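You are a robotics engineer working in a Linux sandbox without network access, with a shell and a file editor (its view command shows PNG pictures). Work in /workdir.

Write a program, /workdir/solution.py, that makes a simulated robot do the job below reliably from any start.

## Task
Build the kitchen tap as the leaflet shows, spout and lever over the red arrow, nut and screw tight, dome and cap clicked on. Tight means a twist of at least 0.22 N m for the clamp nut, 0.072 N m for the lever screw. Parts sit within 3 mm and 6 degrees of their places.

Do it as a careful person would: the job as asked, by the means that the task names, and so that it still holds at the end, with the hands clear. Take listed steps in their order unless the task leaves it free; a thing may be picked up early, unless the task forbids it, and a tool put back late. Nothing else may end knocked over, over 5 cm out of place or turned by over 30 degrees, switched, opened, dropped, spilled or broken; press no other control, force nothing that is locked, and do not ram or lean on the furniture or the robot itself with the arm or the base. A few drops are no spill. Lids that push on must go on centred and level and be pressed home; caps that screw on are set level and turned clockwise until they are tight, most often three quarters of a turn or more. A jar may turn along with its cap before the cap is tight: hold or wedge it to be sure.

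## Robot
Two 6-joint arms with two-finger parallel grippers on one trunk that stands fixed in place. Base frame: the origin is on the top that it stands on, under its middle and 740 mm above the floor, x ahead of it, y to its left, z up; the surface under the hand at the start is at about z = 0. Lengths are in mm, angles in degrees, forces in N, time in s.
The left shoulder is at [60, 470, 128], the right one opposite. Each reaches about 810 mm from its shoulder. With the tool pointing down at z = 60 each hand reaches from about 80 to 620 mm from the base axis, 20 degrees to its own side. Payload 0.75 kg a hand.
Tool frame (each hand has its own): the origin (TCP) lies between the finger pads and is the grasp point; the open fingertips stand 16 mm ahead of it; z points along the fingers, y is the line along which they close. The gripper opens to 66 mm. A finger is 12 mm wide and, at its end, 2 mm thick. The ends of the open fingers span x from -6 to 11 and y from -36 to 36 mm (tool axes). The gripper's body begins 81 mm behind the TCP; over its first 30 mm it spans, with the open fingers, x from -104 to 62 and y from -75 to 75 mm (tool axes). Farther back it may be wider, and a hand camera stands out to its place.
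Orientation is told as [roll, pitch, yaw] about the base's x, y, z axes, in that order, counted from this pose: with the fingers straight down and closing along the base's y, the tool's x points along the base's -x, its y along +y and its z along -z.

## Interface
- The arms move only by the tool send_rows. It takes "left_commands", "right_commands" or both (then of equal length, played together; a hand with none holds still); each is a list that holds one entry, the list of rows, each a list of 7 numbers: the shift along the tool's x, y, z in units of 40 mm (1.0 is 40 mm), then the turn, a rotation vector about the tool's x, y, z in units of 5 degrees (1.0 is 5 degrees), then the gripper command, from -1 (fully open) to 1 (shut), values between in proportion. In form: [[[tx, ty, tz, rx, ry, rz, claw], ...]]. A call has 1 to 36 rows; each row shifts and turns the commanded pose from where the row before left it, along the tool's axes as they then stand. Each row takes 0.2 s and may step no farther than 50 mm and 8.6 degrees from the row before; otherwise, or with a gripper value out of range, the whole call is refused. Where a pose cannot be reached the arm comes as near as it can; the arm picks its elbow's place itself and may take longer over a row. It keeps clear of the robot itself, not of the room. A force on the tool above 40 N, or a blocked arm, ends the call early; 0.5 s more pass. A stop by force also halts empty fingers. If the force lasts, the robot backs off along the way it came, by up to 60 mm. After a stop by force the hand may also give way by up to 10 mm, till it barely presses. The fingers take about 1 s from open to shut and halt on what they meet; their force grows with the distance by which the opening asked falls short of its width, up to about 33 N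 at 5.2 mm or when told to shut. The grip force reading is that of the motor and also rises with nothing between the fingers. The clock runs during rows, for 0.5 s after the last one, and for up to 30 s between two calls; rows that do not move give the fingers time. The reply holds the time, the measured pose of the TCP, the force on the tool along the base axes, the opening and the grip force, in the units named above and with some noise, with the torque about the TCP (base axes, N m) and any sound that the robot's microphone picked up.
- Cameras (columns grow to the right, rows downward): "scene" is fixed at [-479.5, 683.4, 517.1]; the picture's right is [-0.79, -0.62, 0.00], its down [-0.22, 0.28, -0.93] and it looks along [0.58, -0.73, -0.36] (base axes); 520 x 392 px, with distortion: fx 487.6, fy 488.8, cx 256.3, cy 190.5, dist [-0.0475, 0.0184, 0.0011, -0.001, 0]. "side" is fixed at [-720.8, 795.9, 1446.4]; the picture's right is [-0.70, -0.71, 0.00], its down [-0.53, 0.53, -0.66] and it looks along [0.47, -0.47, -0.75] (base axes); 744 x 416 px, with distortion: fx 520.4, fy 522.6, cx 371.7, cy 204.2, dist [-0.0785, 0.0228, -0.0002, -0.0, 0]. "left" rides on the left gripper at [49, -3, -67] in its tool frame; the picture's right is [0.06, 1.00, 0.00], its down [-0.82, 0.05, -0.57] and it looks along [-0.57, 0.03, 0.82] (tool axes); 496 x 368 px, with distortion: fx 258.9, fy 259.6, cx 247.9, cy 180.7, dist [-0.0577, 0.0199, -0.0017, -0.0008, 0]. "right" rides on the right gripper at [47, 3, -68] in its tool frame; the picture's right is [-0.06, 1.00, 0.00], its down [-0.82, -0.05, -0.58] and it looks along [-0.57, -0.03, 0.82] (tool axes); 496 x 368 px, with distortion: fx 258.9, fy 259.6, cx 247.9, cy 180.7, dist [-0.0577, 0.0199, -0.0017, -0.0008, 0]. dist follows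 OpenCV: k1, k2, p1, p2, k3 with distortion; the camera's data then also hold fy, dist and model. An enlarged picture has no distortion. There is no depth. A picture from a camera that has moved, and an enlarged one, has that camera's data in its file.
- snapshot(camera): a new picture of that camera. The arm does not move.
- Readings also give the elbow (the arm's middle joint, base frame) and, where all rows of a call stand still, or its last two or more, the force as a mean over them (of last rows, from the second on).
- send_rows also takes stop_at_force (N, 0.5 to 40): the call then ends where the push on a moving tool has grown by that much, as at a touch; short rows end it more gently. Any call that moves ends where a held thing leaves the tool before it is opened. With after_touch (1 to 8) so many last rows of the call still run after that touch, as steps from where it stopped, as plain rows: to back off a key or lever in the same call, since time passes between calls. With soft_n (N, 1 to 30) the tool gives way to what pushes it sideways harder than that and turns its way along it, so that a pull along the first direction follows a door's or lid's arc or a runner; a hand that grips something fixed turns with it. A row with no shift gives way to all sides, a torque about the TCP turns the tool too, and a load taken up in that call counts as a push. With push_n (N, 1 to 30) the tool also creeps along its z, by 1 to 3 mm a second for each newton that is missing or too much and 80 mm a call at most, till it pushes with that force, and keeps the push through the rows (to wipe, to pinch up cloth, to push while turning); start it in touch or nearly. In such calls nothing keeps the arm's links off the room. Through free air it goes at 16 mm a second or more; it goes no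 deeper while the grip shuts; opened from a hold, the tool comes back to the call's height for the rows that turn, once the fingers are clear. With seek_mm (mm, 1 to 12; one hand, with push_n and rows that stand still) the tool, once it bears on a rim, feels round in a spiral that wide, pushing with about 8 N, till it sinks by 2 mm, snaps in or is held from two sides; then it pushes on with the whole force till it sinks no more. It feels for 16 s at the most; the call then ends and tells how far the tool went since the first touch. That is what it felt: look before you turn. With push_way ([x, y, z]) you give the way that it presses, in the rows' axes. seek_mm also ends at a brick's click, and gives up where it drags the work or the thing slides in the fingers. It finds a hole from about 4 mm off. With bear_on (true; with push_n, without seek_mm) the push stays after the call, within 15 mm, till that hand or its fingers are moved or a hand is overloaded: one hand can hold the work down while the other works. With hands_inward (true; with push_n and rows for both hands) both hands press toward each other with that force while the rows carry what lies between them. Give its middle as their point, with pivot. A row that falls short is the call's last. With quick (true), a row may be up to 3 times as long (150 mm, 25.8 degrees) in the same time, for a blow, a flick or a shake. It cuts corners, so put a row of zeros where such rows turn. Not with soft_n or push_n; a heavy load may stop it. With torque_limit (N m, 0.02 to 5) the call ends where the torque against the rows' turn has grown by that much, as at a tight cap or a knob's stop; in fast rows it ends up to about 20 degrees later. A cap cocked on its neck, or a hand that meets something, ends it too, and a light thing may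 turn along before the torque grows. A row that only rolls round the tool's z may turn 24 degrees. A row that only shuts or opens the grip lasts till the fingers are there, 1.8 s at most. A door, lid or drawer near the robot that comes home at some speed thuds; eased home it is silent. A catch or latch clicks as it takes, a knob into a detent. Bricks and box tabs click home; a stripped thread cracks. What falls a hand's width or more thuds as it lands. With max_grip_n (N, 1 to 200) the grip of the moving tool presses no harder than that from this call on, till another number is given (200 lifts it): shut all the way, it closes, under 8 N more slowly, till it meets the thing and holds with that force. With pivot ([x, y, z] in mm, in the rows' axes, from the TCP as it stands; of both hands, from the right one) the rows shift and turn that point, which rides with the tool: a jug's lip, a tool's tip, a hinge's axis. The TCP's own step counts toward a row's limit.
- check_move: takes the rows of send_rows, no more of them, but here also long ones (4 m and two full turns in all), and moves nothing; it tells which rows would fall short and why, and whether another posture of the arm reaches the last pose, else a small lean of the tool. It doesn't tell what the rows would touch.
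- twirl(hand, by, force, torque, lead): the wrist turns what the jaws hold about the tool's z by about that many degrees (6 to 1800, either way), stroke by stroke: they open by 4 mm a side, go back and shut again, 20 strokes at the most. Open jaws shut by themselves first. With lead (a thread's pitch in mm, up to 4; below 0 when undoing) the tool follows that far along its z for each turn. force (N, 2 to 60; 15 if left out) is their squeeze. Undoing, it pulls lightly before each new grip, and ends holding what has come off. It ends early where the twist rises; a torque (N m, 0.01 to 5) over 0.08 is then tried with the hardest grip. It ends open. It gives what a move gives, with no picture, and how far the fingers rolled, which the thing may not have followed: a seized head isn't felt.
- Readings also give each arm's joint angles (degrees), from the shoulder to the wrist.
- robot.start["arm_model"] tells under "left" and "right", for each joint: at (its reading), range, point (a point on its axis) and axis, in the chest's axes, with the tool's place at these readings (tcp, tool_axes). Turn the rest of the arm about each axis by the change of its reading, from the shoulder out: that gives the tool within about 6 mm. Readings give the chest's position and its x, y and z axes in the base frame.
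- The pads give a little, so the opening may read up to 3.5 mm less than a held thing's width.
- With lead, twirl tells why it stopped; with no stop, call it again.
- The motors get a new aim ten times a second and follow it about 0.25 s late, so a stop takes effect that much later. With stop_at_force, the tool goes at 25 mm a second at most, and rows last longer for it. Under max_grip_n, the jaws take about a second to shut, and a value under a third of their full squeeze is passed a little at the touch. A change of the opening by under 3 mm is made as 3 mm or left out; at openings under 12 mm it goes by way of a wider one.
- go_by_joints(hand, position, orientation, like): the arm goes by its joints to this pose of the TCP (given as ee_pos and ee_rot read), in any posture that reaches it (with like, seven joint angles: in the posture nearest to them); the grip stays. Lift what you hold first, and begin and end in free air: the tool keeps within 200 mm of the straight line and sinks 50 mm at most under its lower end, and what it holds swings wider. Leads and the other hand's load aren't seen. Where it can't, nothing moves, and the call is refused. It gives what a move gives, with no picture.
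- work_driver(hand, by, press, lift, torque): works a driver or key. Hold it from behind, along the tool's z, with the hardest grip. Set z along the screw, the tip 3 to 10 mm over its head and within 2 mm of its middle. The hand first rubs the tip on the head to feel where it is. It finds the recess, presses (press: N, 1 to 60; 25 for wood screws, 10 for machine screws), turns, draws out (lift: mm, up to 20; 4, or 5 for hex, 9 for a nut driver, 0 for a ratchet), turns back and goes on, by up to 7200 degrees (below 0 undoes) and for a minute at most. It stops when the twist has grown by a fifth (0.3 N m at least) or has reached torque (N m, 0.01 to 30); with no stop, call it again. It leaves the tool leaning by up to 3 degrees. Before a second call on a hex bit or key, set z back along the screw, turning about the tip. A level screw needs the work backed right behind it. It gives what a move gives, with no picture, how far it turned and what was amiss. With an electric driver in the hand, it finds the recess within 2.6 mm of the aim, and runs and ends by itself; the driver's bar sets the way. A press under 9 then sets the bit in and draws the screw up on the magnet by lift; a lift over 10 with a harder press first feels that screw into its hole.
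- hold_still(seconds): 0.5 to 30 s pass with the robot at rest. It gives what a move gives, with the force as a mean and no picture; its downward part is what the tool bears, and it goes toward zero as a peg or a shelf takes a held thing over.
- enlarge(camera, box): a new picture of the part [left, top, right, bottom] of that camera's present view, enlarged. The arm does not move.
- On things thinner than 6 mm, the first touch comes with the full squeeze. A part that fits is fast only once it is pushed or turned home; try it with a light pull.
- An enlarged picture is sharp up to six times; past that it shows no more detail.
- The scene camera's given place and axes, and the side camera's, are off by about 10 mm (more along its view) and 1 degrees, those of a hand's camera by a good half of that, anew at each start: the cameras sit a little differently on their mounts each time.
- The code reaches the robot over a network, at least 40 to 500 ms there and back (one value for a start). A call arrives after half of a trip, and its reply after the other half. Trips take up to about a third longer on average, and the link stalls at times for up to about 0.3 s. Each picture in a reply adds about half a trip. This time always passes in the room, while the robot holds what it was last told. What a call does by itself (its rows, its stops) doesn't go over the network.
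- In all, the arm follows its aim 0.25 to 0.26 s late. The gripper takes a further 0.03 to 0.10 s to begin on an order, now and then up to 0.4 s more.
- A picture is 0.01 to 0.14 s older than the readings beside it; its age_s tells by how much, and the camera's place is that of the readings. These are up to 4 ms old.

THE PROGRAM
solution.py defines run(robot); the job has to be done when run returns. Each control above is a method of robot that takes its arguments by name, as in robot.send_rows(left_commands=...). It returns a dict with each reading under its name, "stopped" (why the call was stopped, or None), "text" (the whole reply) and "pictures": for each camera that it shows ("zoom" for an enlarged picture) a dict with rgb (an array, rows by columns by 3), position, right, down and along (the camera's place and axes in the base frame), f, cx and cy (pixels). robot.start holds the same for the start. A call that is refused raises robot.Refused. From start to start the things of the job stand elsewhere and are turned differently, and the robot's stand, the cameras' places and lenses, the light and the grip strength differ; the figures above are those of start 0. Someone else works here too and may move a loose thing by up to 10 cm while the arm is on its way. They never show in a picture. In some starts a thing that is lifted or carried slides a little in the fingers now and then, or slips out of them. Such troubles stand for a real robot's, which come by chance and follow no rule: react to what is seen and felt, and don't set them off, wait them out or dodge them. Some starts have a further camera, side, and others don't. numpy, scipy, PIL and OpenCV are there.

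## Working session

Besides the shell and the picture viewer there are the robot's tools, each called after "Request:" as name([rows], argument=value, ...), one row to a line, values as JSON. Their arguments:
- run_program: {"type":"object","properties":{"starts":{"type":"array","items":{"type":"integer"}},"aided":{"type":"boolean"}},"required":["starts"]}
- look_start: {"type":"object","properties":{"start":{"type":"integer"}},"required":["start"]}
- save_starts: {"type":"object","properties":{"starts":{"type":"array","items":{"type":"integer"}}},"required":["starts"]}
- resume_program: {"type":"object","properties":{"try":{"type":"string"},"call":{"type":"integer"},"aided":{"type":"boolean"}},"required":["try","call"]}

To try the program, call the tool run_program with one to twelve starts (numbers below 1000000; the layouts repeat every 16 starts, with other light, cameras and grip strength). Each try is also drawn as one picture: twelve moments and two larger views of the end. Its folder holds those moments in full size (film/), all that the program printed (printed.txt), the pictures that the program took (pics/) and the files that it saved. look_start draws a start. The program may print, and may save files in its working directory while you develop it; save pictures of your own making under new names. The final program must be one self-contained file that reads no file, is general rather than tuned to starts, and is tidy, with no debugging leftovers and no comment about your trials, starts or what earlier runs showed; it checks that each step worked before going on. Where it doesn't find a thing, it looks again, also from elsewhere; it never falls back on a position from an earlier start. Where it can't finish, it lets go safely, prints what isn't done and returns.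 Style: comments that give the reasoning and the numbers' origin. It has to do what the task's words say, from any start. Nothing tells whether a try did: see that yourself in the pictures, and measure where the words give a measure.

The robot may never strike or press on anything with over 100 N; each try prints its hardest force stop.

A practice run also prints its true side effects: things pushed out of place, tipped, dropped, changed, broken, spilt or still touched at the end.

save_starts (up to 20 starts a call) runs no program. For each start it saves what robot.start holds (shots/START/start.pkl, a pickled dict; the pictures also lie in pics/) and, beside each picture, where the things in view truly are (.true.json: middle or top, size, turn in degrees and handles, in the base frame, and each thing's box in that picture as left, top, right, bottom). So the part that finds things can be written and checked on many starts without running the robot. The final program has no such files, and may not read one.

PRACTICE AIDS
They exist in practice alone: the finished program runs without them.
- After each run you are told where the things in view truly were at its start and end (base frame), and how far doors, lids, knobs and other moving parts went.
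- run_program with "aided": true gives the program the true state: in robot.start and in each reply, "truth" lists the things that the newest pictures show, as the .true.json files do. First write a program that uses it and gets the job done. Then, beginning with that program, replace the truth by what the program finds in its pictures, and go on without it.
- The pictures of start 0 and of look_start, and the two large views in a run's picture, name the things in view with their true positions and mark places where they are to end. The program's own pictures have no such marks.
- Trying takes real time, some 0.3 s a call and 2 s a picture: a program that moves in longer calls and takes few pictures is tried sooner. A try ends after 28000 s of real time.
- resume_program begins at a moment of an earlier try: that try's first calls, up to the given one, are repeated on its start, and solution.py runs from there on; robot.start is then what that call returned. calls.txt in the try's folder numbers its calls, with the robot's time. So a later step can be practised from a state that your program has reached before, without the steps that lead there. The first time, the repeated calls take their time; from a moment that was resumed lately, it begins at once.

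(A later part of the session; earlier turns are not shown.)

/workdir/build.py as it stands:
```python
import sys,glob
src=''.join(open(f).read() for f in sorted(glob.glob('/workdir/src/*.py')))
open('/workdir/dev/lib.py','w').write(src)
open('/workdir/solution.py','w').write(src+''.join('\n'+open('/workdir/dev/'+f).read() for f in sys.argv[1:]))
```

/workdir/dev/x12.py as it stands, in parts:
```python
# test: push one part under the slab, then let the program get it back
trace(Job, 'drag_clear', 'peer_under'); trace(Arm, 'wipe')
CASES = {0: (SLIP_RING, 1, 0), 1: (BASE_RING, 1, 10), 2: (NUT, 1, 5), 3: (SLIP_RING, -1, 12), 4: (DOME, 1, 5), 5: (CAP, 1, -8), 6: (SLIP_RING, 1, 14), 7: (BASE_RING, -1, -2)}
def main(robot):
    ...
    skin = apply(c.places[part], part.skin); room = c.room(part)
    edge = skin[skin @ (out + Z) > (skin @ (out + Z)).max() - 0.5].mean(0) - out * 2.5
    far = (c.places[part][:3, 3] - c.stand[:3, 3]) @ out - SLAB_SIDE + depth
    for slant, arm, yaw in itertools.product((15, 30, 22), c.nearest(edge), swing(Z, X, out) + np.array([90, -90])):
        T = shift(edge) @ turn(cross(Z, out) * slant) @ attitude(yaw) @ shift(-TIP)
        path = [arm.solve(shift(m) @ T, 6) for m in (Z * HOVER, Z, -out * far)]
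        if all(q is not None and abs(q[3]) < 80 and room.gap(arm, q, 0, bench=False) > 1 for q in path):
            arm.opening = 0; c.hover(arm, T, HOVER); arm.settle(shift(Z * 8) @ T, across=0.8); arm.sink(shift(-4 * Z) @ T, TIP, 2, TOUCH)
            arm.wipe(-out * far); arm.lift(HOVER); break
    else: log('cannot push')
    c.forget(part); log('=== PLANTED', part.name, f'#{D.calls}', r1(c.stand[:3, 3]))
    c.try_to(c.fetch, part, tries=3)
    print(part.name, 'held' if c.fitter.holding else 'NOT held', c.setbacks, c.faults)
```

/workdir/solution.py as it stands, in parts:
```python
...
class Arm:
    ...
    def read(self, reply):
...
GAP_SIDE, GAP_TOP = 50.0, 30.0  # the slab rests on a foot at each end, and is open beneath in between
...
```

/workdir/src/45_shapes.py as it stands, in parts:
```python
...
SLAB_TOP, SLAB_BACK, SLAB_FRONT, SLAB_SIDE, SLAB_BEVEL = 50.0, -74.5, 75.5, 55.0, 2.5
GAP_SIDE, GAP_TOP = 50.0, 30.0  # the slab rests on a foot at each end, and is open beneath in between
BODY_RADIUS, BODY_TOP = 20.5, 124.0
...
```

```bash
cd /workdir && sed -i 's/^GAP_SIDE, GAP_TOP = 50.0, 30.0/GAP_SIDE, GAP_TOP = 47.5, 30.0/' src/45_shapes.py && sed -i "s/'drag_clear'/'rake_out'/; s/trace(Arm, 'wipe')/trace(Arm, 'slide')/; s/arm.wipe(/arm.slide(/" dev/x12.py && cat src/30_arm.py src/80_handling.py
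```

```text
# ---------------------------------------------------------------- one arm

# What the readings do not know: the base's tilt and shift, the six joints' zero errors, and the
# camera's tilt and shift on its mount. These are their likely sizes, from the robot's description.
ERROR_SPREAD = np.array([0.6] * 3 + [4.0] * 3 + [1.2, 1.0, 1.0, 3.0, 2.5, 3.0] + [0.6] * 3 + [6, 6, 12])
FULL_OPENING = 66.0
SHOULDER = np.eye(6)[1]
GIVE = np.array([4, 6, 7, 4, 3.2, 8])  # each joint stays within so many degrees of its command, even under load
TOUCH = 6.5  # friction alone makes Fz read up to 4 N while the hand sinks
TIP = np.array([3.7, 0, 15.8])  # midway between the fingertips, which end a little off the tool's axis


def camera_pose(picture):
    axes = np.array([picture["right"], picture["down"], picture["along"]]).T
    return pose(Rotation.from_matrix(axes).as_matrix(), picture["position"])


class Arm:
    """Moves one arm by true poses. q holds the joint angles as read, aim those commanded."""

    def __init__(self, robot, side):
        self.robot, self.side = robot, side
        self.chain = Chain(robot.start, side)
        self.lens = robot.start["pictures"][side]
        self.told_mount = inv(self.chain.tool) @ camera_pose(self.lens)
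        self.set_errors(np.zeros(len(ERROR_SPREAD)))
        self.heard, self.slipped = "", False
        self.knocks = []
        self.read(robot.start)
        self.aim, self.slack = self.q.copy(), True  # slack: the shoulder may be anywhere in its play
        self.opening = FULL_OPENING
        self.part, self.held = None, None  # what is in the fingers, and its pose in the tool's frame

    def set_errors(self, errors):
        self.errors = errors
        self.base = shift(self.chain.shoulder) @ from_six(errors[:6]) @ shift(-self.chain.shoulder)
        self.zeros = errors[6:12]
        self.mount = self.told_mount @ from_six(errors[12:])

    def tool_at(self, q):
        return self.base @ self.chain.forward(q + self.zeros)

    @property
    def tool(self):
        return self.tool_at(self.q)

    @property
    def clicked(self):
        return "snap" in self.heard or "click" in self.heard

    @property
    def by_faces(self):
        """Whether the part is held by its top and its foot, and not by its wall."""
        return abs(self.held[1, 2]) > 0.7

    @property
    def holding(self):
        if self.part is None or self.slipped:
            return False
        return abs(self.width + 1 - (self.part.corners[:, 2].max() if self.by_faces else self.part.span)) < 4

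    @property
    def twist(self):
        """The torque against a clockwise turn. About the tool's own axis, only the last joint's friction shows."""
        return -self.moment @ self.chain.forward(self.q)[:3, 2]

    def solve(self, T, spare=3.0):
        """Joint readings at which the tool truly has this pose, or None."""
        q = self.chain.inverse(inv(self.base) @ T)
        q = None if q is None else q - self.zeros
        return q if self.chain.allows(q, spare) else None

    def joints_from(self, told):
        """Poses are reported finer than joint angles, except where the elbow is nearly straight."""
        q = self.chain.inverse(told)
        return q if q is not None and np.abs(q - self.q).max() < 3 else self.q

    def joints_of(self, picture):
        return self.joints_from(camera_pose(picture) @ inv(self.told_mount))

    def read(self, reply):
        side = self.side
        self.q = np.array(reply[side + "_joint angles"])[JOINTS]
        attitude = Rotation.from_euler("xyz", reply[side + "_ee_rot"], degrees=True).as_matrix()
        self.q = self.joints_from(pose(attitude, reply[side + "_ee_pos"]) @ DOWN)
        self.force = np.array(reply.get(side + "_mean force", reply[side + "_force"]))
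        self.moment = np.array(reply[side + "_moment"])
        self.width = reply[side + "_width"]
        self.heard += reply.get("heard", "")

    def steps(self, path):
        poses = [self.chain.forward(q) for q in path]
        return np.array([to_six(inv(a) @ b) for a, b in zip(poses, poses[1:])])

    def send(self, aims, speed=40.0, rest=0, **options):
        """Command a line of joint angles at so many mm a row. Returns why it ended early, or None."""
        path = [self.aim]
        for aim in aims:
            last = path[-1]
            turns, shifts = np.linalg.norm(self.steps(np.linspace(last, aim, 9)).reshape(8, 2, 3), axis=2).max(0) * 8
            size = max(shifts, 5.5 * turns, 5.5 * np.abs(aim - last).max())
            count = max(1, math.ceil(size / speed))  # 40 mm go with 7.3 degrees, under a row's 50 and 8.6
            path += list(np.linspace(last, aim, count + 1)[1:])
        return self.play(self.steps(path + [path[-1]] * rest), path[-1], **options)

    def play(self, steps, aim, **options):
        self.slack = True
        claw = 1 - 2 * self.opening / FULL_OPENING
        rows = [np.r_[step[3:] / 40, step[:3] / 5, claw].tolist() for step in steps]
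        for first in range(0, len(rows), 36):
            reply = self.robot.send_rows(**{self.side + "_commands": [rows[first:first + 36]]}, **options)
            self.read(reply)
            why = (reply["stopped"] or "out of reach" * ("out of reach" in reply["text"])).split(";")[0]
            if why:
                self.aim = self.q.copy()  # the robot does the same
                self.slipped |= "left the tool" in why
                if not any(harmless in why for harmless in ("left the tool", "torque", "out of reach")):
                    self.knocks.append(why)
                return why
        self.aim = aim
        if (np.abs(aim - self.q) > GIVE).any():  # near a joint's end, or near itself, the robot drops rows without a word
            self.resync()
            return "it fell short"
        return None

    def roll(self, angle, step=20, **options):
        """Turn the last joint alone, clockwise as seen along the fingers; its reading then falls."""
        count = max(1, math.ceil(abs(angle) / step))
        return self.play([np.r_[0, 0, angle / count, 0, 0, 0]] * count, self.aim - np.eye(6)[5] * angle, **options)

    def hoist(self, q):
        """A command that leaves the tool no lower than q has it, whichever way the shoulder came."""
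        return q - SHOULDER * math.hypot(*(apply(self.tool_at(q), self.chain.wrist_in_tool) - self.chain.shoulder)[:2]) / 200

    def follow(self, path):
        """Go through these joint angles, in free air."""
        why = self.send([self.hoist(q) for q in path], 28 if self.part else 40)
        if why and self.part and self.slipped:
            raise Trouble(f"the {self.part.name} slipped out of the fingers")
        if why:
            raise Trouble(f"the {self.side} arm was stopped on its way: {why}")

    def levers(self, point):
        """How the tool turns and a point of it moves for a degree of each joint."""
        at, columns = apply(self.tool, point), []
        for link, axis, on_axis in zip(self.chain.links(self.q + self.zeros), self.chain.axes, self.chain.points):
            axis = (self.base @ link)[:3, :3] @ axis
            columns.append(np.r_[axis, np.radians(cross(axis, at - apply(self.base @ link, on_axis)))])
        return np.array(columns).T

    def change_for(self, move, twist=(0, 0, 0), point=TIP):
        """The change of joint angles that shifts a point of the tool and turns the tool about it."""
        at = apply(self.tool, point)
        now, then = (self.chain.inverse(inv(self.base) @ T @ self.tool)
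                     for T in (np.eye(4), shift(at + move) @ turn(twist) @ shift(-at)))
        if now is None or then is None:
            raise Trouble(f"the {self.side} arm is at the end of its reach")
        return wrap(then - now)

    def but_shoulder(self, change, point):
        """The change of the other joints that comes nearest to doing the same."""
        levers = self.levers(point) * np.c_[[1, 1, 1, 2, 2, 0.5]]
        return np.insert(np.linalg.lstsq(np.delete(levers, 1, 1), levers @ change, rcond=None)[0], 1, 0)

    def nudge(self, move, twist=(0, 0, 0), point=TIP, speed=6.0):
        """A fine move that never takes the shoulder back.

        On the forward side of its play the shoulder's friction bears a push; on the other side
        it gives way at once and tilts the tool.
        """
        change = self.change_for(move, twist, point)
        if change[1] < 0:
            change = self.but_shoulder(change, point)
        if self.slack:
            change[1] += max(0, self.q[1] - self.aim[1] - 0.4)
        why = self.send([self.aim + change], speed)
        self.slack = False
        return why

    def miss(self, T, point=TIP):
        return apply(T, point) - apply(self.tool, point), rotvec(T @ inv(self.tool))

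    def settle(self, T, point=TIP, across=0.5, upright=2.0, tries=14):
        """Come down on a pose from above, till a point of the tool is within so many mm of its place."""
        for _ in range(tries):
            move, twist = self.miss(T, point)
            if math.hypot(*move[:2]) < across and move[2] > -upright and np.linalg.norm(twist) < 0.6 + across / 2:
                return True
            gain = 0.8 if move[2] < -8 else 0.55
            move[2] = min(0, move[2] + 1.2)  # the arm creeps on by that much
            if self.nudge(move * gain, twist * gain, point) or self.force[2] > 2 * TOUCH:
                raise Trouble(f"the {self.side} hand met something on its way down")
        return False

    def sink(self, T, point, step, force):
        """Lower a point of the tool onto its place in T, or till Fz reads that force. Returns the mm left."""
        behind = 0.0
        while True:
            move, twist = self.miss(T, point)
            if move[2] > -0.5 or self.force[2] > force or behind > 4 + force / 2 or math.hypot(*move[:2]) > 5:
                return -move[2]
            down = min(step, 0.3 - move[2])
            aside = (move - move.clip(-0.2, 0.2)).clip(-1.2, 1.2) / 2  # a stuck joint that is pushed on jumps
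            if self.nudge(np.r_[aside[:2], -down], twist.clip(-1, 1) * 0.3, point):
                return -self.miss(T, point)[0][2]
            behind = max(0.0, 0.9 * behind + down - (self.miss(T, point)[0][2] - move[2]))

    def press(self, point, force):
        """Bear straight down till Fz reads that force. Shoulder and elbow give about 0.25 degrees per N m."""
        for _ in range(12):
            if self.force[2] > force - 1 or self.clicked:
                break
            torques = -np.degrees(self.levers(point)[5]) / 1000 * min(6, force - self.force[2])
            if self.send([self.aim + torques * [0, 0.12, 0.25, 0, 0, 0]], 4):
                break

    def slide(self, move):
        """Move the tool along the bench, while the robot keeps it bearing down lightly."""
        aims = [self.aim + self.change_for(move * share) for share in (0.25, 0.5, 0.75, 1)]
        self.send(aims, 3, push_n=4, push_way=(-self.tool[2, :3]).tolist())
        self.resync()

    def relax(self):
        """Stop pushing; otherwise the hand would plunge as the fingers open."""
        self.send([self.q - 0.6 * SHOULDER], 6)

    def poise(self, T, point):
        """Bring a point of the tool to rest at its place in T, from a few mm off.

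        In the middle of its play the shoulder does not creep. The elbow still sticks and slips,
        so the place has to hold for two calls running.
        """
        self.send([np.where(SHOULDER, (self.q + self.hoist(self.q)) / 2, self.aim)], 12)
        was_there = False
        for _ in range(18):
            move = self.miss(T, point)[0]
            if move[2] < 0 and self.force[2] > TOUCH:
                move[2] = 0
            there = math.hypot(*move[:2]) < 1.2 and abs(move[2]) < 0.8
            if there and was_there:
                break
            step, was_there = (move / 2).clip(-1, 1) * (not there), there
            self.send([self.aim + self.but_shoulder(self.change_for(step, point=point), point)], 6)

    def lift(self, rise):
        path = raised(self, self.q, self.tool[2, 3] + rise, 12)
        return self.send([self.hoist(q) for q in path[1:]], 14)

    def grip(self, opening, rest=3, **options):
        self.opening = float(np.clip(opening, 0, FULL_OPENING))
        self.send([], rest=rest, **options)

    def resync(self):
        """After the robot's own routines the command is unknown; only this call sets it outright."""
        aim = self.q - 0.6 * SHOULDER
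        T = self.chain.forward(aim)
        attitude = Rotation.from_matrix((T @ DOWN)[:3, :3]).as_euler("xyz", degrees=True)
        with contextlib.suppress(self.robot.Refused):
            self.read(self.robot.go_by_joints(hand=self.side, position=T[:3, 3].tolist(), orientation=attitude.tolist(),
                                              like=np.insert(aim, 2, 0).tolist()))
            self.aim = aim

    def picture(self, low, high):
        """An enlarged picture of the view between two corners, given as shares of its size."""
        box = np.round(np.array([low, high]) * self.lens["rgb"].shape[1::-1]).astype(int)
        return View(self, self.robot.enlarge(camera=self.side, box=box.ravel().tolist())["pictures"]["zoom"])

    def look(self, points, margin=10.0):
        """A picture enlarged on these points, with a margin in mm."""
        size = np.array(self.lens["rgb"].shape[1::-1])
        seen = apply(inv(self.tool @ self.mount), np.atleast_2d(points))
        depth = np.maximum(seen[:, 2:], 20)
        flat = seen[:, :2] / depth
        flat = flat * (1 + self.lens["dist"][0] * np.minimum((flat ** 2).sum(1, keepdims=True), 1))
        at, pad = [self.lens["cx"], self.lens["cy"]] + self.lens["f"] * flat, self.lens["f"] * margin / depth
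        low, high = ((at - pad).min(0) / size).clip(0, 1), ((at + pad).max(0) / size).clip(0, 1)
        half = max((high - low).max(), 1 / 6) / 2  # no detail is gained past six times
        middle = np.clip((low + high) / 2, half, 1 - half)
        return self.picture(middle - half, middle + half)


# ---------------------------------------------------------------- taking parts and putting them down

HOVER = 45  # from this far above its grip, the hand's camera sees a part whole, above the fingers
SLIDES = (40, 70, 100)  # lengths that free a part from the slab: a ring straight out, a small part past its end
OFF_AXIS = 1.0  # what gets turned is held this near the wrist's axis, just inside the fingertips' edge
HELD = np.array([4, 4, 4, 2, 2, 2])  # how far a part may settle in the fingers: degrees, then mm


def grip_on(part, yaw, pitch):
    """The tool's pose in the part's frame."""
    aside, waist = OFF_AXIS if part in (NUT, SCREW) else TIP[0], part.waist
    if abs(pitch) > 30 and part is not SCREW:  # the corner of a slanted fingertip reaches farther
        waist += 3 if abs(pitch) < 120 else -3
    return shift(Z * waist) @ attitude(yaw, pitch) @ shift((-aside, 0, part.bite - TIP[2]))


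def turns_for(part, T, to_fit):
< truncated lines 301-310 >
...(yaw, side * (lean(T) - slant)) for yaw in part.yaws for side in (1, -1) for slant in range(-10, 60, 5)]
        return [(yaw, pitch) for yaw, pitch in turns if not to_fit and abs((T @ attitude(yaw))[2, 1]) < 0.2
                and (part is not LEVER or attitude(yaw, pitch)[0, 2] > 0)]  # it is tipped over the end of its bar
    pitches = (0, 12, -12, 24, -24) if not to_fit else (0, 10, -10) if part is SPOUT else (0,)
    return list(itertools.product(part.yaws, pitches))


def grips_for(part, T, to_fit):
    if part is LEVER and 45 < lean(T) < 135 and not to_fit:  # on its side, only the hub's two faces are free
        over_hub = shift(apply(T, Z * 9) + Z * 8)
        return [inv(T) @ over_hub @ attitude(heading(T) + yaw) @ shift(-TIP) for yaw in (0, 180)]
    return [grip_on(part, yaw, pitch) for yaw, pitch in turns_for(part, T, to_fit)]


def rakes_for(part, T, way, hooked):
    """Poses from which the shut fingers slide a part at T that way: with their tips in its bore, or behind it."""
    skin, bore = apply(T, part.skin), part.pieces[-1]
    middle, radius = skin.mean(0) * [1, 1, 0], np.linalg.norm(bore.corners[0])
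    if hooked and not (bore.hole and radius > 10 and lean(T) < 20):
        return
    behind = middle + way * (((skin - middle) @ way).min() - 7)
    tips = apply(T, Z * (bore.high - 5)) + way * (radius - 6) if hooked else behind
    for slant, pitch, yaw in itertools.product((0, 15, 30) if hooked else (0, -15), (0, 24, -24, 36, -36), (90, -90)):
        corner = Z * 5 * math.sin(math.radians(abs(pitch)))  # the tips are 10 mm wide
        yield shift(tips + corner) @ turn(cross(Z, way) * slant) @ attitude(swing(Z, X, way) + yaw, pitch) @ shift(-TIP)


def slant_of(held):
    return lean(DOWN @ held)


def held_sideways(part, held):
    return slant_of(held) > 33 and part is not SCREW


class Handling(Survey):
    """Chooses grips, and takes parts and puts them down."""

    def __init__(self, robot):
        super().__init__(robot)
        self.failures, self.dice = 0, np.random.default_rng(0)

    def ranked(self, options):
        """Options by their cost, which counts for less after each failure, so that others get their turn."""
        costs = [cost + self.dice.uniform(0, 4 * max(0, self.failures - 1)) for cost, _ in options]
        return [options[k][1] for k in np.argsort(costs, kind="stable")]

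    def opening_for(self, part):
        return min(FULL_OPENING, part.span + 16)

    def grips(self, arm, part, T, room, to_fit):
        """The ways in which an arm can take a part lying at T, the roomiest first."""
        options = []
        for grip in grips_for(part, T, to_fit):
            path = [arm.solve(shift(Z * rise) @ T @ grip, spare=5) for rise in (0, 20, HOVER)]
            if all(q is not None and abs(q[3]) < 80 for q in path):
                gap = min(room.gap(arm, q, self.opening_for(part), bench=False) for q in path)
                if gap > 1:
                    slant = 4 * slant_of(grip) if to_fit or part.toppled(T) else lean(T @ grip @ DOWN)
                    awkward = slant / 4 + 30 * abs((T @ grip)[2, 1]) + max(0, 40 - path[-1][2]) / 4
                    gap = min(gap, 14, arm.chain.off_foot(path[0]))
                    options.append((awkward + effort(arm.q, path[-1]) / 2 - gap, grip))
        return self.ranked(options)

    def ways_to(self, arm, part, held, T, rise, period, room):
        """Poses like T, but for turns that don't matter, to which the arm can lower a part that it holds so."""
        options = []
        for yaw in range(0, 360, period or 15):
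            goal = shift(T[:3, 3]) @ turn(Z * yaw) @ pose(T[:3, :3])
            path = [arm.solve(shift(Z * height) @ goal @ inv(held), spare=6) for height in (0, rise)]
            if all(q is not None and abs(q[3]) < 80 for q in path):
                load = load_of(part, held) if T[2, 3] < SLAB_TOP else None
                gap = min(room.gap(arm, q, self.opening_for(part), load, bench=False) for q in path)
                if gap > 6:
                    awkward = abs(path[0][5]) / 30 + abs(path[0][3]) / 15 + max(0, 45 - path[-1][2]) / 4
                    options.append((awkward - min(gap, 20), goal))
        return self.ranked(options)

    def level_with_top(self, part):
        """The part's height when its underside is level with the top of the tap as built before it."""
        tops = [other.seat + other.corners[:, 2].max() for other in before(part) if other is not SPOUT]
        return max(tops + [BODY_TOP]) - part.corners[:, 2].min()

    def ways_home(self, part, held):
        rise = self.level_with_top(part) + 10 - part.seat
        return self.ways_to(self.fitter, part, held, self.home(part), rise, part.period, self.room(part, at_tap=True))

    def fitting_grip(self, part, T, room):
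        """A grip by which the part can go straight from T onto the tap, or None."""
        grips = self.grips(self.fitter, part, T, room, True)[:8]
        return next((grip for grip in grips if self.ways_home(part, inv(grip))), None)

    def free_spots(self, arm, room, later):
        """Bare places on the bench that this arm shares with the fitting one, the roomiest first."""
        spots = grid(np.arange(90, 560, 10), np.arange(-400, 400, 10), 0)
        far = np.max([np.linalg.norm((spots - a.chain.shoulder)[:, :2], axis=1) for a in (arm, self.fitter)], 0)
        spots, far = spots[(far > 200) & (far < 570)], far[(far > 200) & (far < 570)]
        worth = sum(r.distance(spots + Z * 10, 60) + r.distance(spots + Z * 130, 110) / 2 for r in (room, later))
        worth -= far.clip(480) / 3 + np.linalg.norm(spots - self.stand[:3, 3], axis=1) / 20
        while len(spots):
            best = spots[worth.argmax()]
            yield best
            apart = np.linalg.norm(spots - best, axis=1) > 35
            spots, worth = spots[apart], worth[apart]

    def staging_place(self, arm, part, held):
        """Where an arm that holds the part so can leave it for the fitting arm, or None."""
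        room, later = self.room(part), self.room(part, before(part))
        for spot in itertools.islice(self.free_spots(arm, room, later), 12):
            goals = self.ways_to(arm, part, held, shift(spot) @ part.rests[0], HOVER, 0, room)
            for goal in goals[:1 if len(part.yaws) > 6 else None]:
                if self.fitting_grip(part, goal, later) is not None:
                    return goal
        return None

    def any_place(self, arm, part):
        """Where a part can be put down at all: as it should lie, or as near to that as the hand can lean."""
        room, rest, axis = self.room(), part.rests[0], X if arm.by_faces else Y
        hangings = sorted((pose((DOWN @ turn(axis * angle) @ arm.held)[:3, :3]) for angle in range(-68, 69, 4)),
                          key=lambda T: abs(lean(T) - lean(rest)))
        for T in [rest] + [shift(-Z * apply(T, part.corners)[:, 2].min()) @ T for T in hangings]:
            for spot in itertools.islice(self.free_spots(arm, room, room), 25):
                for goal in self.ways_to(arm, part, arm.held, shift(spot) @ T, HOVER, 0, room):
                    return goal
        raise Trouble(f"there is no place to put the {part.name} down")

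    def put_aside(self, arm):
        goal = self.staging_place(arm, arm.part, arm.held)
        self.set_down(arm, self.any_place(arm, arm.part) if goal is None else goal)

    def bring(self, part):
        """Move a part to where the fitting arm can take it in the way that it has to go on."""
        T, room = self.places[part], self.room(part)
        ways = [(arm, grip) for arm in self.nearest(T[:3, 3]) for grip in self.grips(arm, part, T, room, False)[:8]]
        if not ways:
            return self.rake_out(part)
        staged = (way for way in ways if self.staging_place(way[0], part, inv(way[1])) is not None)
        arm, grip = next(staged, min(ways, key=lambda way: slant_of(way[1])))
        self.take(arm, part, grip)
        self.put_aside(arm)

    def under_slab(self, points):
        return GAP.holds(apply(inv(self.stand), points)).any()

    def ways_out(self, part, room):
        """Level moves that slide a part into the open without its meeting anything, the best first."""
        body, options = load_of(part, self.places[part]), []
        for move in np.vstack([far * compass(np.arange(0, 360, 15)) for far in SLIDES]):
            gaps = np.array([room.distance(body + move * share, 30).min() for share in np.linspace(0, 1, 15)])
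            if gaps.min() > min(gaps[0] - 1.5, 4) and not self.under_slab(body + move):
                reach = min(math.dist(body.mean(0) + move, arm.chain.shoulder) for arm in self.arms)
                options.append((max(0, reach - 520) / 4 + np.linalg.norm(move) / 20 - gaps[7:].mean(), move))
        return self.ranked(options)

    def can_slide(self, arm, T, move, opening, room):
        """Whether the hand has room to come down to T, slide along and rise again."""
        path = (arm.solve(shift(step) @ T, 5) for step in (Z, Z * 20, Z * HOVER, move / 2, move, move + Z * HOVER))
        return all(q is not None and abs(q[3]) < 80 and room.gap(arm, q, opening, bench=False) > 1 for q in path)

    def rake_out(self, part):
        """Where the fingers cannot get round a part, slide it out with their shut tips."""
        room = self.room(part)
        for hooked, move in itertools.product((True, False), self.ways_out(part, room)):
            for T in rakes_for(part, self.places[part], unit(move), hooked):
                for arm in (arm for arm in self.nearest(T[:3, 3]) if self.can_slide(arm, T, move, 0, room)):
                    self.forget(part)  # it has to be seen afresh, however far it comes along
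                    arm.opening = 0
                    self.hover(arm, T, HOVER)
                    arm.settle(shift(Z * 14) @ T, across=0.8)
                    arm.sink(T, TIP, 2, TOUCH)
                    arm.slide(move)
                    return arm.lift(HOVER)
        self.lose(part, "lies where neither hand can take it")

    def close_on(self, arm, part, grip):
        """Come down round a part from above it and shut the fingers."""
        T = self.places[part]
        over_waist = part.span / 2 if lean(T) > 45 else min(part.corners[:, 2].max(), 48) - part.waist
        arm.settle(shift(Z * (over_waist + 8)) @ T @ grip, across=1.0)
        left = arm.sink(shift(Z * 0.5) @ T @ grip, TIP, 5, TOUCH)
        if left > part.bite:
            raise Trouble(f"the fingers do not get down round the {part.name}")
        arm.grip(0, max_grip_n=200)
        held = inv(arm.tool) @ self.places.pop(part)
        arm.part, arm.held, arm.slipped = part, shift(-Y * apply(held, Z * part.waist)[1]) @ held, False
        if not arm.holding:
            raise Trouble(f"the {part.name} is not between the fingers")

    def take(self, arm, part, grip):
        arm.opening = self.opening_for(part)
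        self.travel(arm, arm.solve(shift(Z * HOVER) @ self.places[part] @ grip))
        self.relook(arm, part)
        T, way_out = self.places[part], None
        if self.under_slab(apply(T, part.skin)):  # lifted from there, it would be stripped from the fingers
            room = self.room(part)
            moves = (move for move in self.ways_out(part, room) if self.can_slide(arm, T @ grip, move, part.span, room))
            way_out = next(moves, None)
        self.close_on(arm, part, grip)
        if way_out is not None:
            arm.slide(way_out)
        arm.lift(35)
        self.check_hold(arm)

    def check_hold(self, arm):
        """Measure how the part sits in the fingers; it may have slid or swung. Tells whether that showed."""
        part, T = arm.part, arm.tool @ arm.held
        if not arm.holding:
            raise Trouble(f"the {part.name} is not in the fingers")
        if held_sideways(part, arm.held):  # chrome shows few edges from the side
            return False
        view = arm.look(apply(T, part.corners), 8)
        fit = fit_part(view, part, [T], 6, HELD / (2.5 if part is SCREW else 1))
        if fit.share < 0.7 and part is not SCREW:  # a screw looks the same when it swings towards the camera
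            pivot = arm.tool @ shift(apply(arm.held, Z * part.waist))
            guesses = [pivot @ turn(Y * angle) @ inv(pivot) @ T for angle in range(-40, 41, 8)]
            moved = fit_part(view, part, guesses, 12, HELD)
            fit = moved if moved.share > 0.6 and worth(moved) > 1.4 * worth(fit) else fit
        sure = fit.share > 0.5 and fit.count > 25
        if sure:
            was, now = (apply(P, Z * part.waist) - view.camera[:3, 3] for P in (T, fit.pose))
            back = (unit(now) * np.linalg.norm(was) - now) * (part is SCREW)  # too small to show its distance
            arm.held = inv(arm.tool) @ shift(back) @ same_way(part, fit.pose, T)
        return sure

    def let_go(self, arm, rise=45):
        part = arm.part
        self.places[part], arm.part = arm.tool @ arm.held, None
        arm.relax()
        arm.grip(self.opening_for(part), max_grip_n=200)
        arm.lift(rise)

    def roll_over(self, arm):
        """Tip a part that stands on its rim over onto its foot, letting it pivot between the fingertips."""
        part, T = arm.part, arm.tool @ arm.held
        axis, pads = unit(cross(T[:3, 2], Z)), TIP - Z * part.bite / 2
        rim = T[:3, 3] + cross(T[:3, 2], axis) * part.span / 2
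        start = apply(arm.tool, pads)
        arm.grip(0, max_grip_n=4)
        for angle in np.arange(0, lean(T) - 20, 5):
            goal = rim + rot(axis * angle) @ (start - rim) - Z * 3
            arm.nudge((goal - apply(arm.tool, pads)).clip(-4, 4), point=pads)

    def set_down(self, arm, goal):
        part = arm.part
        self.hover(arm, goal @ inv(arm.held), 35)
        doubt = 5 if self.check_hold(arm) else 20
        arm.settle(shift(Z * doubt) @ goal @ inv(arm.held), arm.held[:3, 3], across=3)
        if arm.sink(shift(-Z) @ goal @ inv(arm.held), arm.held[:3, 3], 2, TOUCH - 1) > doubt + 3:
            self.clutter = np.vstack([self.clutter, goal[:3, 3]])  # something has been put there
            raise Trouble(f"the {part.name} does not get down to the bench")
        if part is DOME and lean(goal) > 45:  # top-heavy, it would fall back
            self.roll_over(arm)
        self.let_go(arm)
        self.places[part] = shift((self.places[part] - goal)[:3, 3] * [1, 1, 0]) @ goal
        if held_sideways(part, arm.held) or abs(lean(goal) - lean(part.rests[0])) > 10:
            self.forget(part)  # it has yet to be seen how it settled

    def hover(self, arm, T, rise):
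        """Go to above a pose, with the shoulder so far back that it need only come forward from there."""
        high, low = arm.solve(shift(Z * rise) @ T, 0), arm.solve(T, 0)
        if high is None or low is None:
            raise Trouble(f"the {arm.side} arm cannot get there")
        high[1] = min(high[1], low[1])
        self.travel(arm, high)
```

```bash
cd /workdir && cat dev/dbg.py dev/aid.py dev/tr.py dev/x5.py; cat dev/s.sh dev/o.sh dev/t.sh; ls; ls runs 2>/dev/null | tail -5
```

```text
# ======== development only ========
import pickle, os, time, traceback
np.set_printoptions(precision=2, suppress=True, linewidth=220)
class D:
    f = None; clock = 0; n = 0; truth = {}; depth = 0; L = []; views = []; calls = 0; cell = None; text = ''; snaps = {}
def log(*a):
    if D.f is None: D.f = open('trace.txt', 'w')
    print(f'{D.clock:6.1f}', ' ' * D.depth, *a, file=D.f, flush=True)
def r1(v): return np.round(np.asarray(v, float), 1)
def ps(T): return f'{r1(T[:3, 3])} h{heading(T):.1f} l{lean(T):.1f}'
class Log:
    def __init__(s, robot):
        s.r = robot; s.start = robot.start; s.Refused = robot.Refused; s.add('start', {}, robot.start)
    def add(s, name, kw, r):
        q = {k: v for k, v in r.items() if k not in ('pictures', 'text')}
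        q['pictures'] = {c: {k: v for k, v in p.items() if k != 'rgb'} for c, p in r.get('pictures', {}).items()}
        D.L.append((name, kw, q)); D.clock = r.get('clock', D.clock); D.calls += 1
        for t in r.get('truth', []): D.truth[t['name']] = t
        if name not in ('start', 'enlarge', 'snapshot'):
            ex = [l for l in r['text'].split('\n') if not l.startswith(('left_', 'right_', 'chest', 'clock', 'stops so')) and 'joints allow' not in l]
            if ex: log('>>', name, ' | '.join(ex)[:420])
    def __getattr__(s, name):
        def f(**kw):
            c = D.cell
            if c: D.snaps[D.calls] = dict({a.side: (a.aim.copy(), a.opening, a.part and a.part.name, a.held) for a in c.arms}, places={p.name: T for p, T in c.places.items()}, done=[p.name for p in c.done])
            r = getattr(s.r, name)(**kw); s.add(name, kw, r); return r
        return f
def short(a):
    if isinstance(a, Arm): return a.side
    if isinstance(a, Part): return a.name
    if isinstance(a, Fit): return f'Fit({ps(a.pose)} s{a.share:.2f} n{a.count})'
    if isinstance(a, np.ndarray): return ps(a) if a.shape == (4, 4) else str(r1(a)) if a.size < 8 else '..'
    if isinstance(a, (float, np.floating)): return f'{a:.2f}'
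    if isinstance(a, (int, bool, str, np.bool_, np.integer, type(None))): return str(a)
    if isinstance(a, tuple) and len(a) < 4: return '(' + ','.join(short(x) for x in a) + ')'
    return '.'
def trace(cls, *names, enter=True):
    for name in names:
        def make(fn, name):
            def g(self, *a, **k):
                head = f'{name}({",".join(short(x) for x in a)})'
                if enter: log(head, f'#{D.calls}'); D.depth += 1
                try: r = fn(self, *a, **k)
                except Trouble as e: log('!!', name, e); raise
                finally: D.depth -= enter
                if not enter: log(head, '->', short(r))
                elif r is not None: log(name, '->', short(r))
                return r
            return g
        if hasattr(cls, name): setattr(cls, name, make(getattr(cls, name), name))
def draw(view, outline, T, camera=None, hidden=None, text='', im=None):
    o = Overlay(view, view.camera if camera is None else camera, outline, view.fingers() if hidden is None else hidden)
    im = view.rgb[:, :, ::-1].copy() if im is None else im
    _, at, _, _ = o.lay(T); _, found, _, cl = o.match(T, 2)
    for a, f, c in zip(at, found, cl): cv2.circle(im, tuple(np.round(a * 8).astype(int)), 7, (0, 255, 0) if c > 0 and np.linalg.norm(a - f) < 1.5 else (255, 0, 255), -1, cv2.LINE_AA, 3)
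    cv2.putText(im, text, (3, 360), 0, .45, (0, 0, 255))
    return im
_picture = Arm.picture
def picture(self, *a):
    v = _picture(self, *a); v.index = len(D.views)
    D.views.append(dict(side=self.side, q=v.q, width=v.width, f=v.f, centre=v.centre, clock=D.clock, truth=dict(D.truth), part=self.part and self.part.name, held=self.held))
    return v
Arm.picture = picture
_fit_part = fit_part
def fit_part(view, part, *a, **k):
    fit = _fit_part(view, part, *a, **k)
    log(f'fit v{view.index}', part.name, short(fit)); D.views[view.index].setdefault('fits', []).append((part.name, fit.pose, fit.share, fit.count))
    return fit
_nudge = Arm.nudge
def nudge(self, move, twist=(0, 0, 0), point=TIP, *a, **k):
    before = apply(self.tool, point); r = _nudge(self, move, twist, point, *a, **k)
    log('.', r1(move), r1(twist), 'got', r1(apply(self.tool, point) - before), 'at', r1(apply(self.tool, point)), 'F', np.round(self.force), 'M', np.round(self.moment, 2), 'w', self.width)
    return r
Arm.nudge = nudge
_settle = Arm.settle
def settle(self, T, point=TIP, *a, **k):
    n = D.calls; r = _settle(self, T, point, *a, **k); m = self.miss(T, point)
    log('settle', r, D.calls - n, r1(m[0]), r1(m[1])); return r
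Arm.settle = settle
trace(Calibration, 'add_stand', 'add_fingers', enter=False)
def save():
    c = D.cell
    pickle.dump(D.L, open('log.pkl', 'wb'))
    pickle.dump(dict(snaps=D.snaps, overviews=[v.index for v in c.overviews], details=[v.index for v in c.details], views=D.views, errors={a.side: a.errors for a in c.arms}, stand=c.calibration and c.stand, clutter=c.clutter,
                     places={p.name: T for p, T in c.places.items()}), open('state.pkl', 'wb'))
_init = Cell.__init__
def init(self, robot): D.cell = self; _init(self, robot)
Cell.__init__ = init
real_run = globals().get('run')
def run(robot):
    t = time.process_time()
    try: main(Log(robot))
    except Exception: log(traceback.format_exc()); print("CRASH", traceback.format_exc()[-100:])
    finally: log('cpu', round(time.process_time() - t)); save()
NAMES = {'base ring': (BASE_RING, (0, 0, 5)), 'tap spout': (SPOUT, (83, 0, 42.5)), 'slip ring': (SLIP_RING, (0, 0, 2.7)), 'tap cartridge': (CARTRIDGE, (-1.5, 0, 33)),
         'clamp nut': (NUT, (0, 0, 7)), 'dome cover': (DOME, (0, 0, 12.3)), 'tap lever': (LEVER, (33, 0, 9)), 'lever screw': (SCREW, (0, 0, -5)), 'lever cap': (CAP, (0, 0, 5.2))}
def true_pose(t): return shift(t['centre']) @ turn(Z * (t['yaw'] + 180)) @ turn(Y * t['tilt']) @ shift(-np.array(NAMES[t['name']][1], float))
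def refresh(c):
    c.robot.snapshot(camera='scene'); D.views.append(dict(side='scene', clock=D.clock))
    for n, (p, _) in NAMES.items():
        if p not in c.fitted and n in D.truth: c.places[p] = true_pose(D.truth[n])
def tr(part):
    t = [D.truth.get(n) for n, (p, _) in NAMES.items() if p is part][0]
    return t and (t['centre'], wrap(t['yaw'] + 180), t['tilt'], t['foot_top_z'])
def aided_survey(c):
    for n, (p, _) in NAMES.items():
        if n in D.truth: c.places[p] = true_pose(D.truth[n])
    d = np.array(D.truth['cross screwdriver']['centre']) * [1, 1, 0]; t = D.truth['leaflet']; s = c.stand[:3, 3]
    leaf = grid(np.arange(-210, 211, 8), 0, np.arange(0, 266, 8)); leaf[:, 1] = -97 + leaf[:, 2] * 0.5
    c.clutter = np.vstack([apply(shift(np.array(t['centre']) * [1, 1, 0]) @ turn(Z * t['yaw']), leaf), Prism(20, 0, 212, '').skin() + d, Prism(box(-22, 22, 45), 0, 70, '').skin() + d,
        Prism(box(-22, 22, 45), 0, 25, '').skin() + d + [0, 45, 0], Prism(box(-20, 20, 20), 0, 52, '').skin() + s + [65, 350, 0], Prism(box(-14, 14, 28), 0, 10, '').skin() + s + [-60, 260, 0]])
def peek(c, point=None, r=70):
    """the fixed scene camera, enlarged on the tap"""
    p = c.robot.start['pictures']['scene']; d = (apply(c.stand, Z * 130) if point is None else point) - p['position']; z = d @ p['along']
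    u = np.array([p['cx'] + p['f'] * (d @ p['right']) / z, p['cy'] + p['f'] * (d @ p['down']) / z]); h = max(r * p['f'] / z, 33) * np.array([1.33, 1]); S = np.array(p['rgb'].shape[1::-1])
    u = np.clip(u, h, S - h); c.robot.enlarge(camera='scene', box=[int(v) for v in (*(u - h), *(u + h))]); D.views.append(dict(side='scene', clock=D.clock)); log('peek', len(D.views) - 1)
def quick_scan():
    def scan(self, arm, spots):
        for spot in spots:
            self.travel(arm, next(self.clear_viewpoints(arm, np.r_[spot, 0], (365, 400), (24, 16)))); self.overviews.append(arm.picture((0, 0), (1, 1)))
    Cell.scan = scan
trace(Job, 'take', 'bring', 'set_down', 'let_go', 'put_on', 'tighten', 'straddle', 'pull_tight', 'recover', 'locate', 'tamp', 'align')
trace(Arm, 'press')
_poise = Arm.poise
def poise(self, T, point):
    n = D.calls; _poise(self, T, point); m = self.miss(T, point); log('poise', r1(apply(T, point)[2]), 'n', D.calls - n, 'miss', r1(m[0]), r1(m[1]), 'F', np.round(self.force))
Arm.poise = poise
_grip = Arm.grip
def grip(self, *a, **k): _grip(self, *a, **k); log('grip', r1(a), k.get('max_grip_n', ''), 'w', self.width, 'F', np.round(self.force), 'tip', r1(apply(self.tool, TIP * Z)))
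Arm.grip = grip
_sink = Arm.sink
def sink(self, T, point, step, force):
    n = D.calls; r = _sink(self, T, point, step, force); m = self.miss(T, point)
    log('sink', r1(apply(T, point)[2]), 'n', D.calls - n, 'miss', r1(m[0]), r1(m[1]), 'F', np.round(self.force)); return r
Arm.sink = sink
_roll = Arm.roll
def roll(self, a, *b, **k):
    r = _roll(self, a, *b, **k); log('roll' if abs(a) > 5 else '. [roll]', r1(a), 'q6', r1(self.q[5]), 'tw', round(self.twist, 3), 'tip', r1(apply(self.tool, TIP * Z) - D.cell.stand[:3, 3]), 'F', np.round(self.force), 'w', self.width); return r
Arm.roll = roll
_ch = Handling.check_hold
def check_hold(self, arm):
    h = arm.held; r = _ch(self, arm); log('hold change', r1(to_six(inv(h) @ arm.held)), 'w', arm.width, 'true', tr(arm.part)); return r
Handling.check_hold = check_hold
_measure = Job.measure
def measure(self, part):
    try: r = _measure(self, part); log('RESULT', part.name, ps(r), tr(part), self.fitter.heard); return r
    except Trouble: log('RESULT', part.name, 'none', tr(part)); raise
Job.measure = measure
_install = Job.install
def install(self, part): log('=====', part.name, tr(part), f'#{D.calls}'); return _install(self, part)
Job.install = install
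trace(Job, 'inspect', 'search', 'survey', 'relook', 'point', 'bearing', 'put_aside', 'clear_away', 'map_bench', 'stand_back')
D.quiet = 0
_log = log
def log(*a):
    if not (D.quiet and str(a[0]).startswith('fit v')): _log(*a)
_bo, _fl, _wh, _id = best_of, fit_lying, with_heading, identify
def fit_lying(*a):
    D.quiet += 1
    try: return _fl(*a)
    finally: D.quiet -= 1
def best_of(view, fits):
    D.quiet += 1
    try: p, f = _bo(view, fits)
    finally: D.quiet -= 1
    D.views[view.index]['fits'] = [(p.name, f.pose, f.share, f.count)]
    log(f'BEST v{view.index}', p.name, short(f), 'mark', r1(apply(f.pose, p.mark)), 'true', tr(p), [(q.name[:4], round(float(g.share), 2)) for q, g in sorted(fits, key=lambda i: -i[1].share)[:3]])
    return p, f
def with_heading(view, part, T):
    D.quiet += 1
    try: r = _wh(view, part, T)
    finally: D.quiet -= 1
    if part.period == 360: log('heading', short(r))
    return r
_lg = Job.let_go
def let_go(c, arm, *a):
    if D.truth and arm.part in (SCREW, CAP) and arm.tool[2, 3] > 100: arm.look([apply(c.stand, Z * 168)], 22); log('pic', len(D.views) - 1, tr(arm.part))
    _lg(c, arm, *a)
Job.let_go = let_go
_st = Job.straddle
def straddle(c, part, T):
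    _st(c, part, T)
    if D.truth and part is SCREW: c.fitter.look([c.home(part)[:3, 3] + Z * 5], 25); log('pic', len(D.views) - 1, tr(part))
Job.straddle = straddle
def main(robot):
    real_run(robot); log('FINAL', [tr(p) for p in (SPOUT, LEVER, SCREW, CAP)], {p.name: round(float(t), 3) for p, t in D.cell.twists.items()}, D.cell.faults)
#!/bin/bash
# s.sh RUN from-regex to-regex [full]: section of the trace
awk -v a="$2" -v b="$3" 'p==0 && $0~a {p=1} p==1 {print} p==1 && $0~b && !($0~a) {exit}' runs/$1/trace.txt | { if [ -z "$4" ]; then grep -v '^ *[0-9.]* *\. \['; else cat; fi; } | sed 's/  */ /g; s/\[ /[/g; s/ \]/]/g; s/\.0\([],)]\)/\1/g; s/\. / /g; s/\.\]/]/g; s/(the readings are from after the stop)//; s/the commanded pose is now the measured one//' | cut -c1-${W:-140}
#!/bin/bash
# o.sh RUNPREFIX: overview of troubles
for d in runs/$1*; do echo "## $d"; grep -E '!!|passed its|FINAL|crack|thud|Error|tamp\(|align\(|bearing -> -?([3-9]|[1-9][0-9])' $d/trace.txt | awk '{if ($2=="!!") {if ($1==t) next; t=$1} print}' | sed 's/  */ /g; s/\[ /[/g; s/ \]/]/g; s/\.0\([],)]\)/\1/g; s/FINAL.*{/FINAL {/; s/(the readings.*//; s/the commanded pose.*//' | cut -c1-${W:-130}; done
#!/bin/bash
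# t.sh RUN t0 t1 [brief]
awk -v a=$2 -v b=$3 '$1+0>=a && $1+0<=b' runs/$1/trace.txt | { if [ -n "$4" ]; then grep -v '^ *[0-9.]* *\. \['; else cat; fi; } | sed 's/  */ /g; s/\[ /[/g; s/ \]/]/g' | cut -c1-${W:-200}
build.py
dev
mont.py
pics
runs
shots
solution.py
src
start0
v
047_start211
047_start212
047_start213
047_start214
047_start215
```

```bash
cd /workdir && python3 build.py dbg.py aid.py tr.py x5.py x12.py && python3 -c "import ast;ast.parse(open('solution.py').read())"
```

```text
(no output)
```

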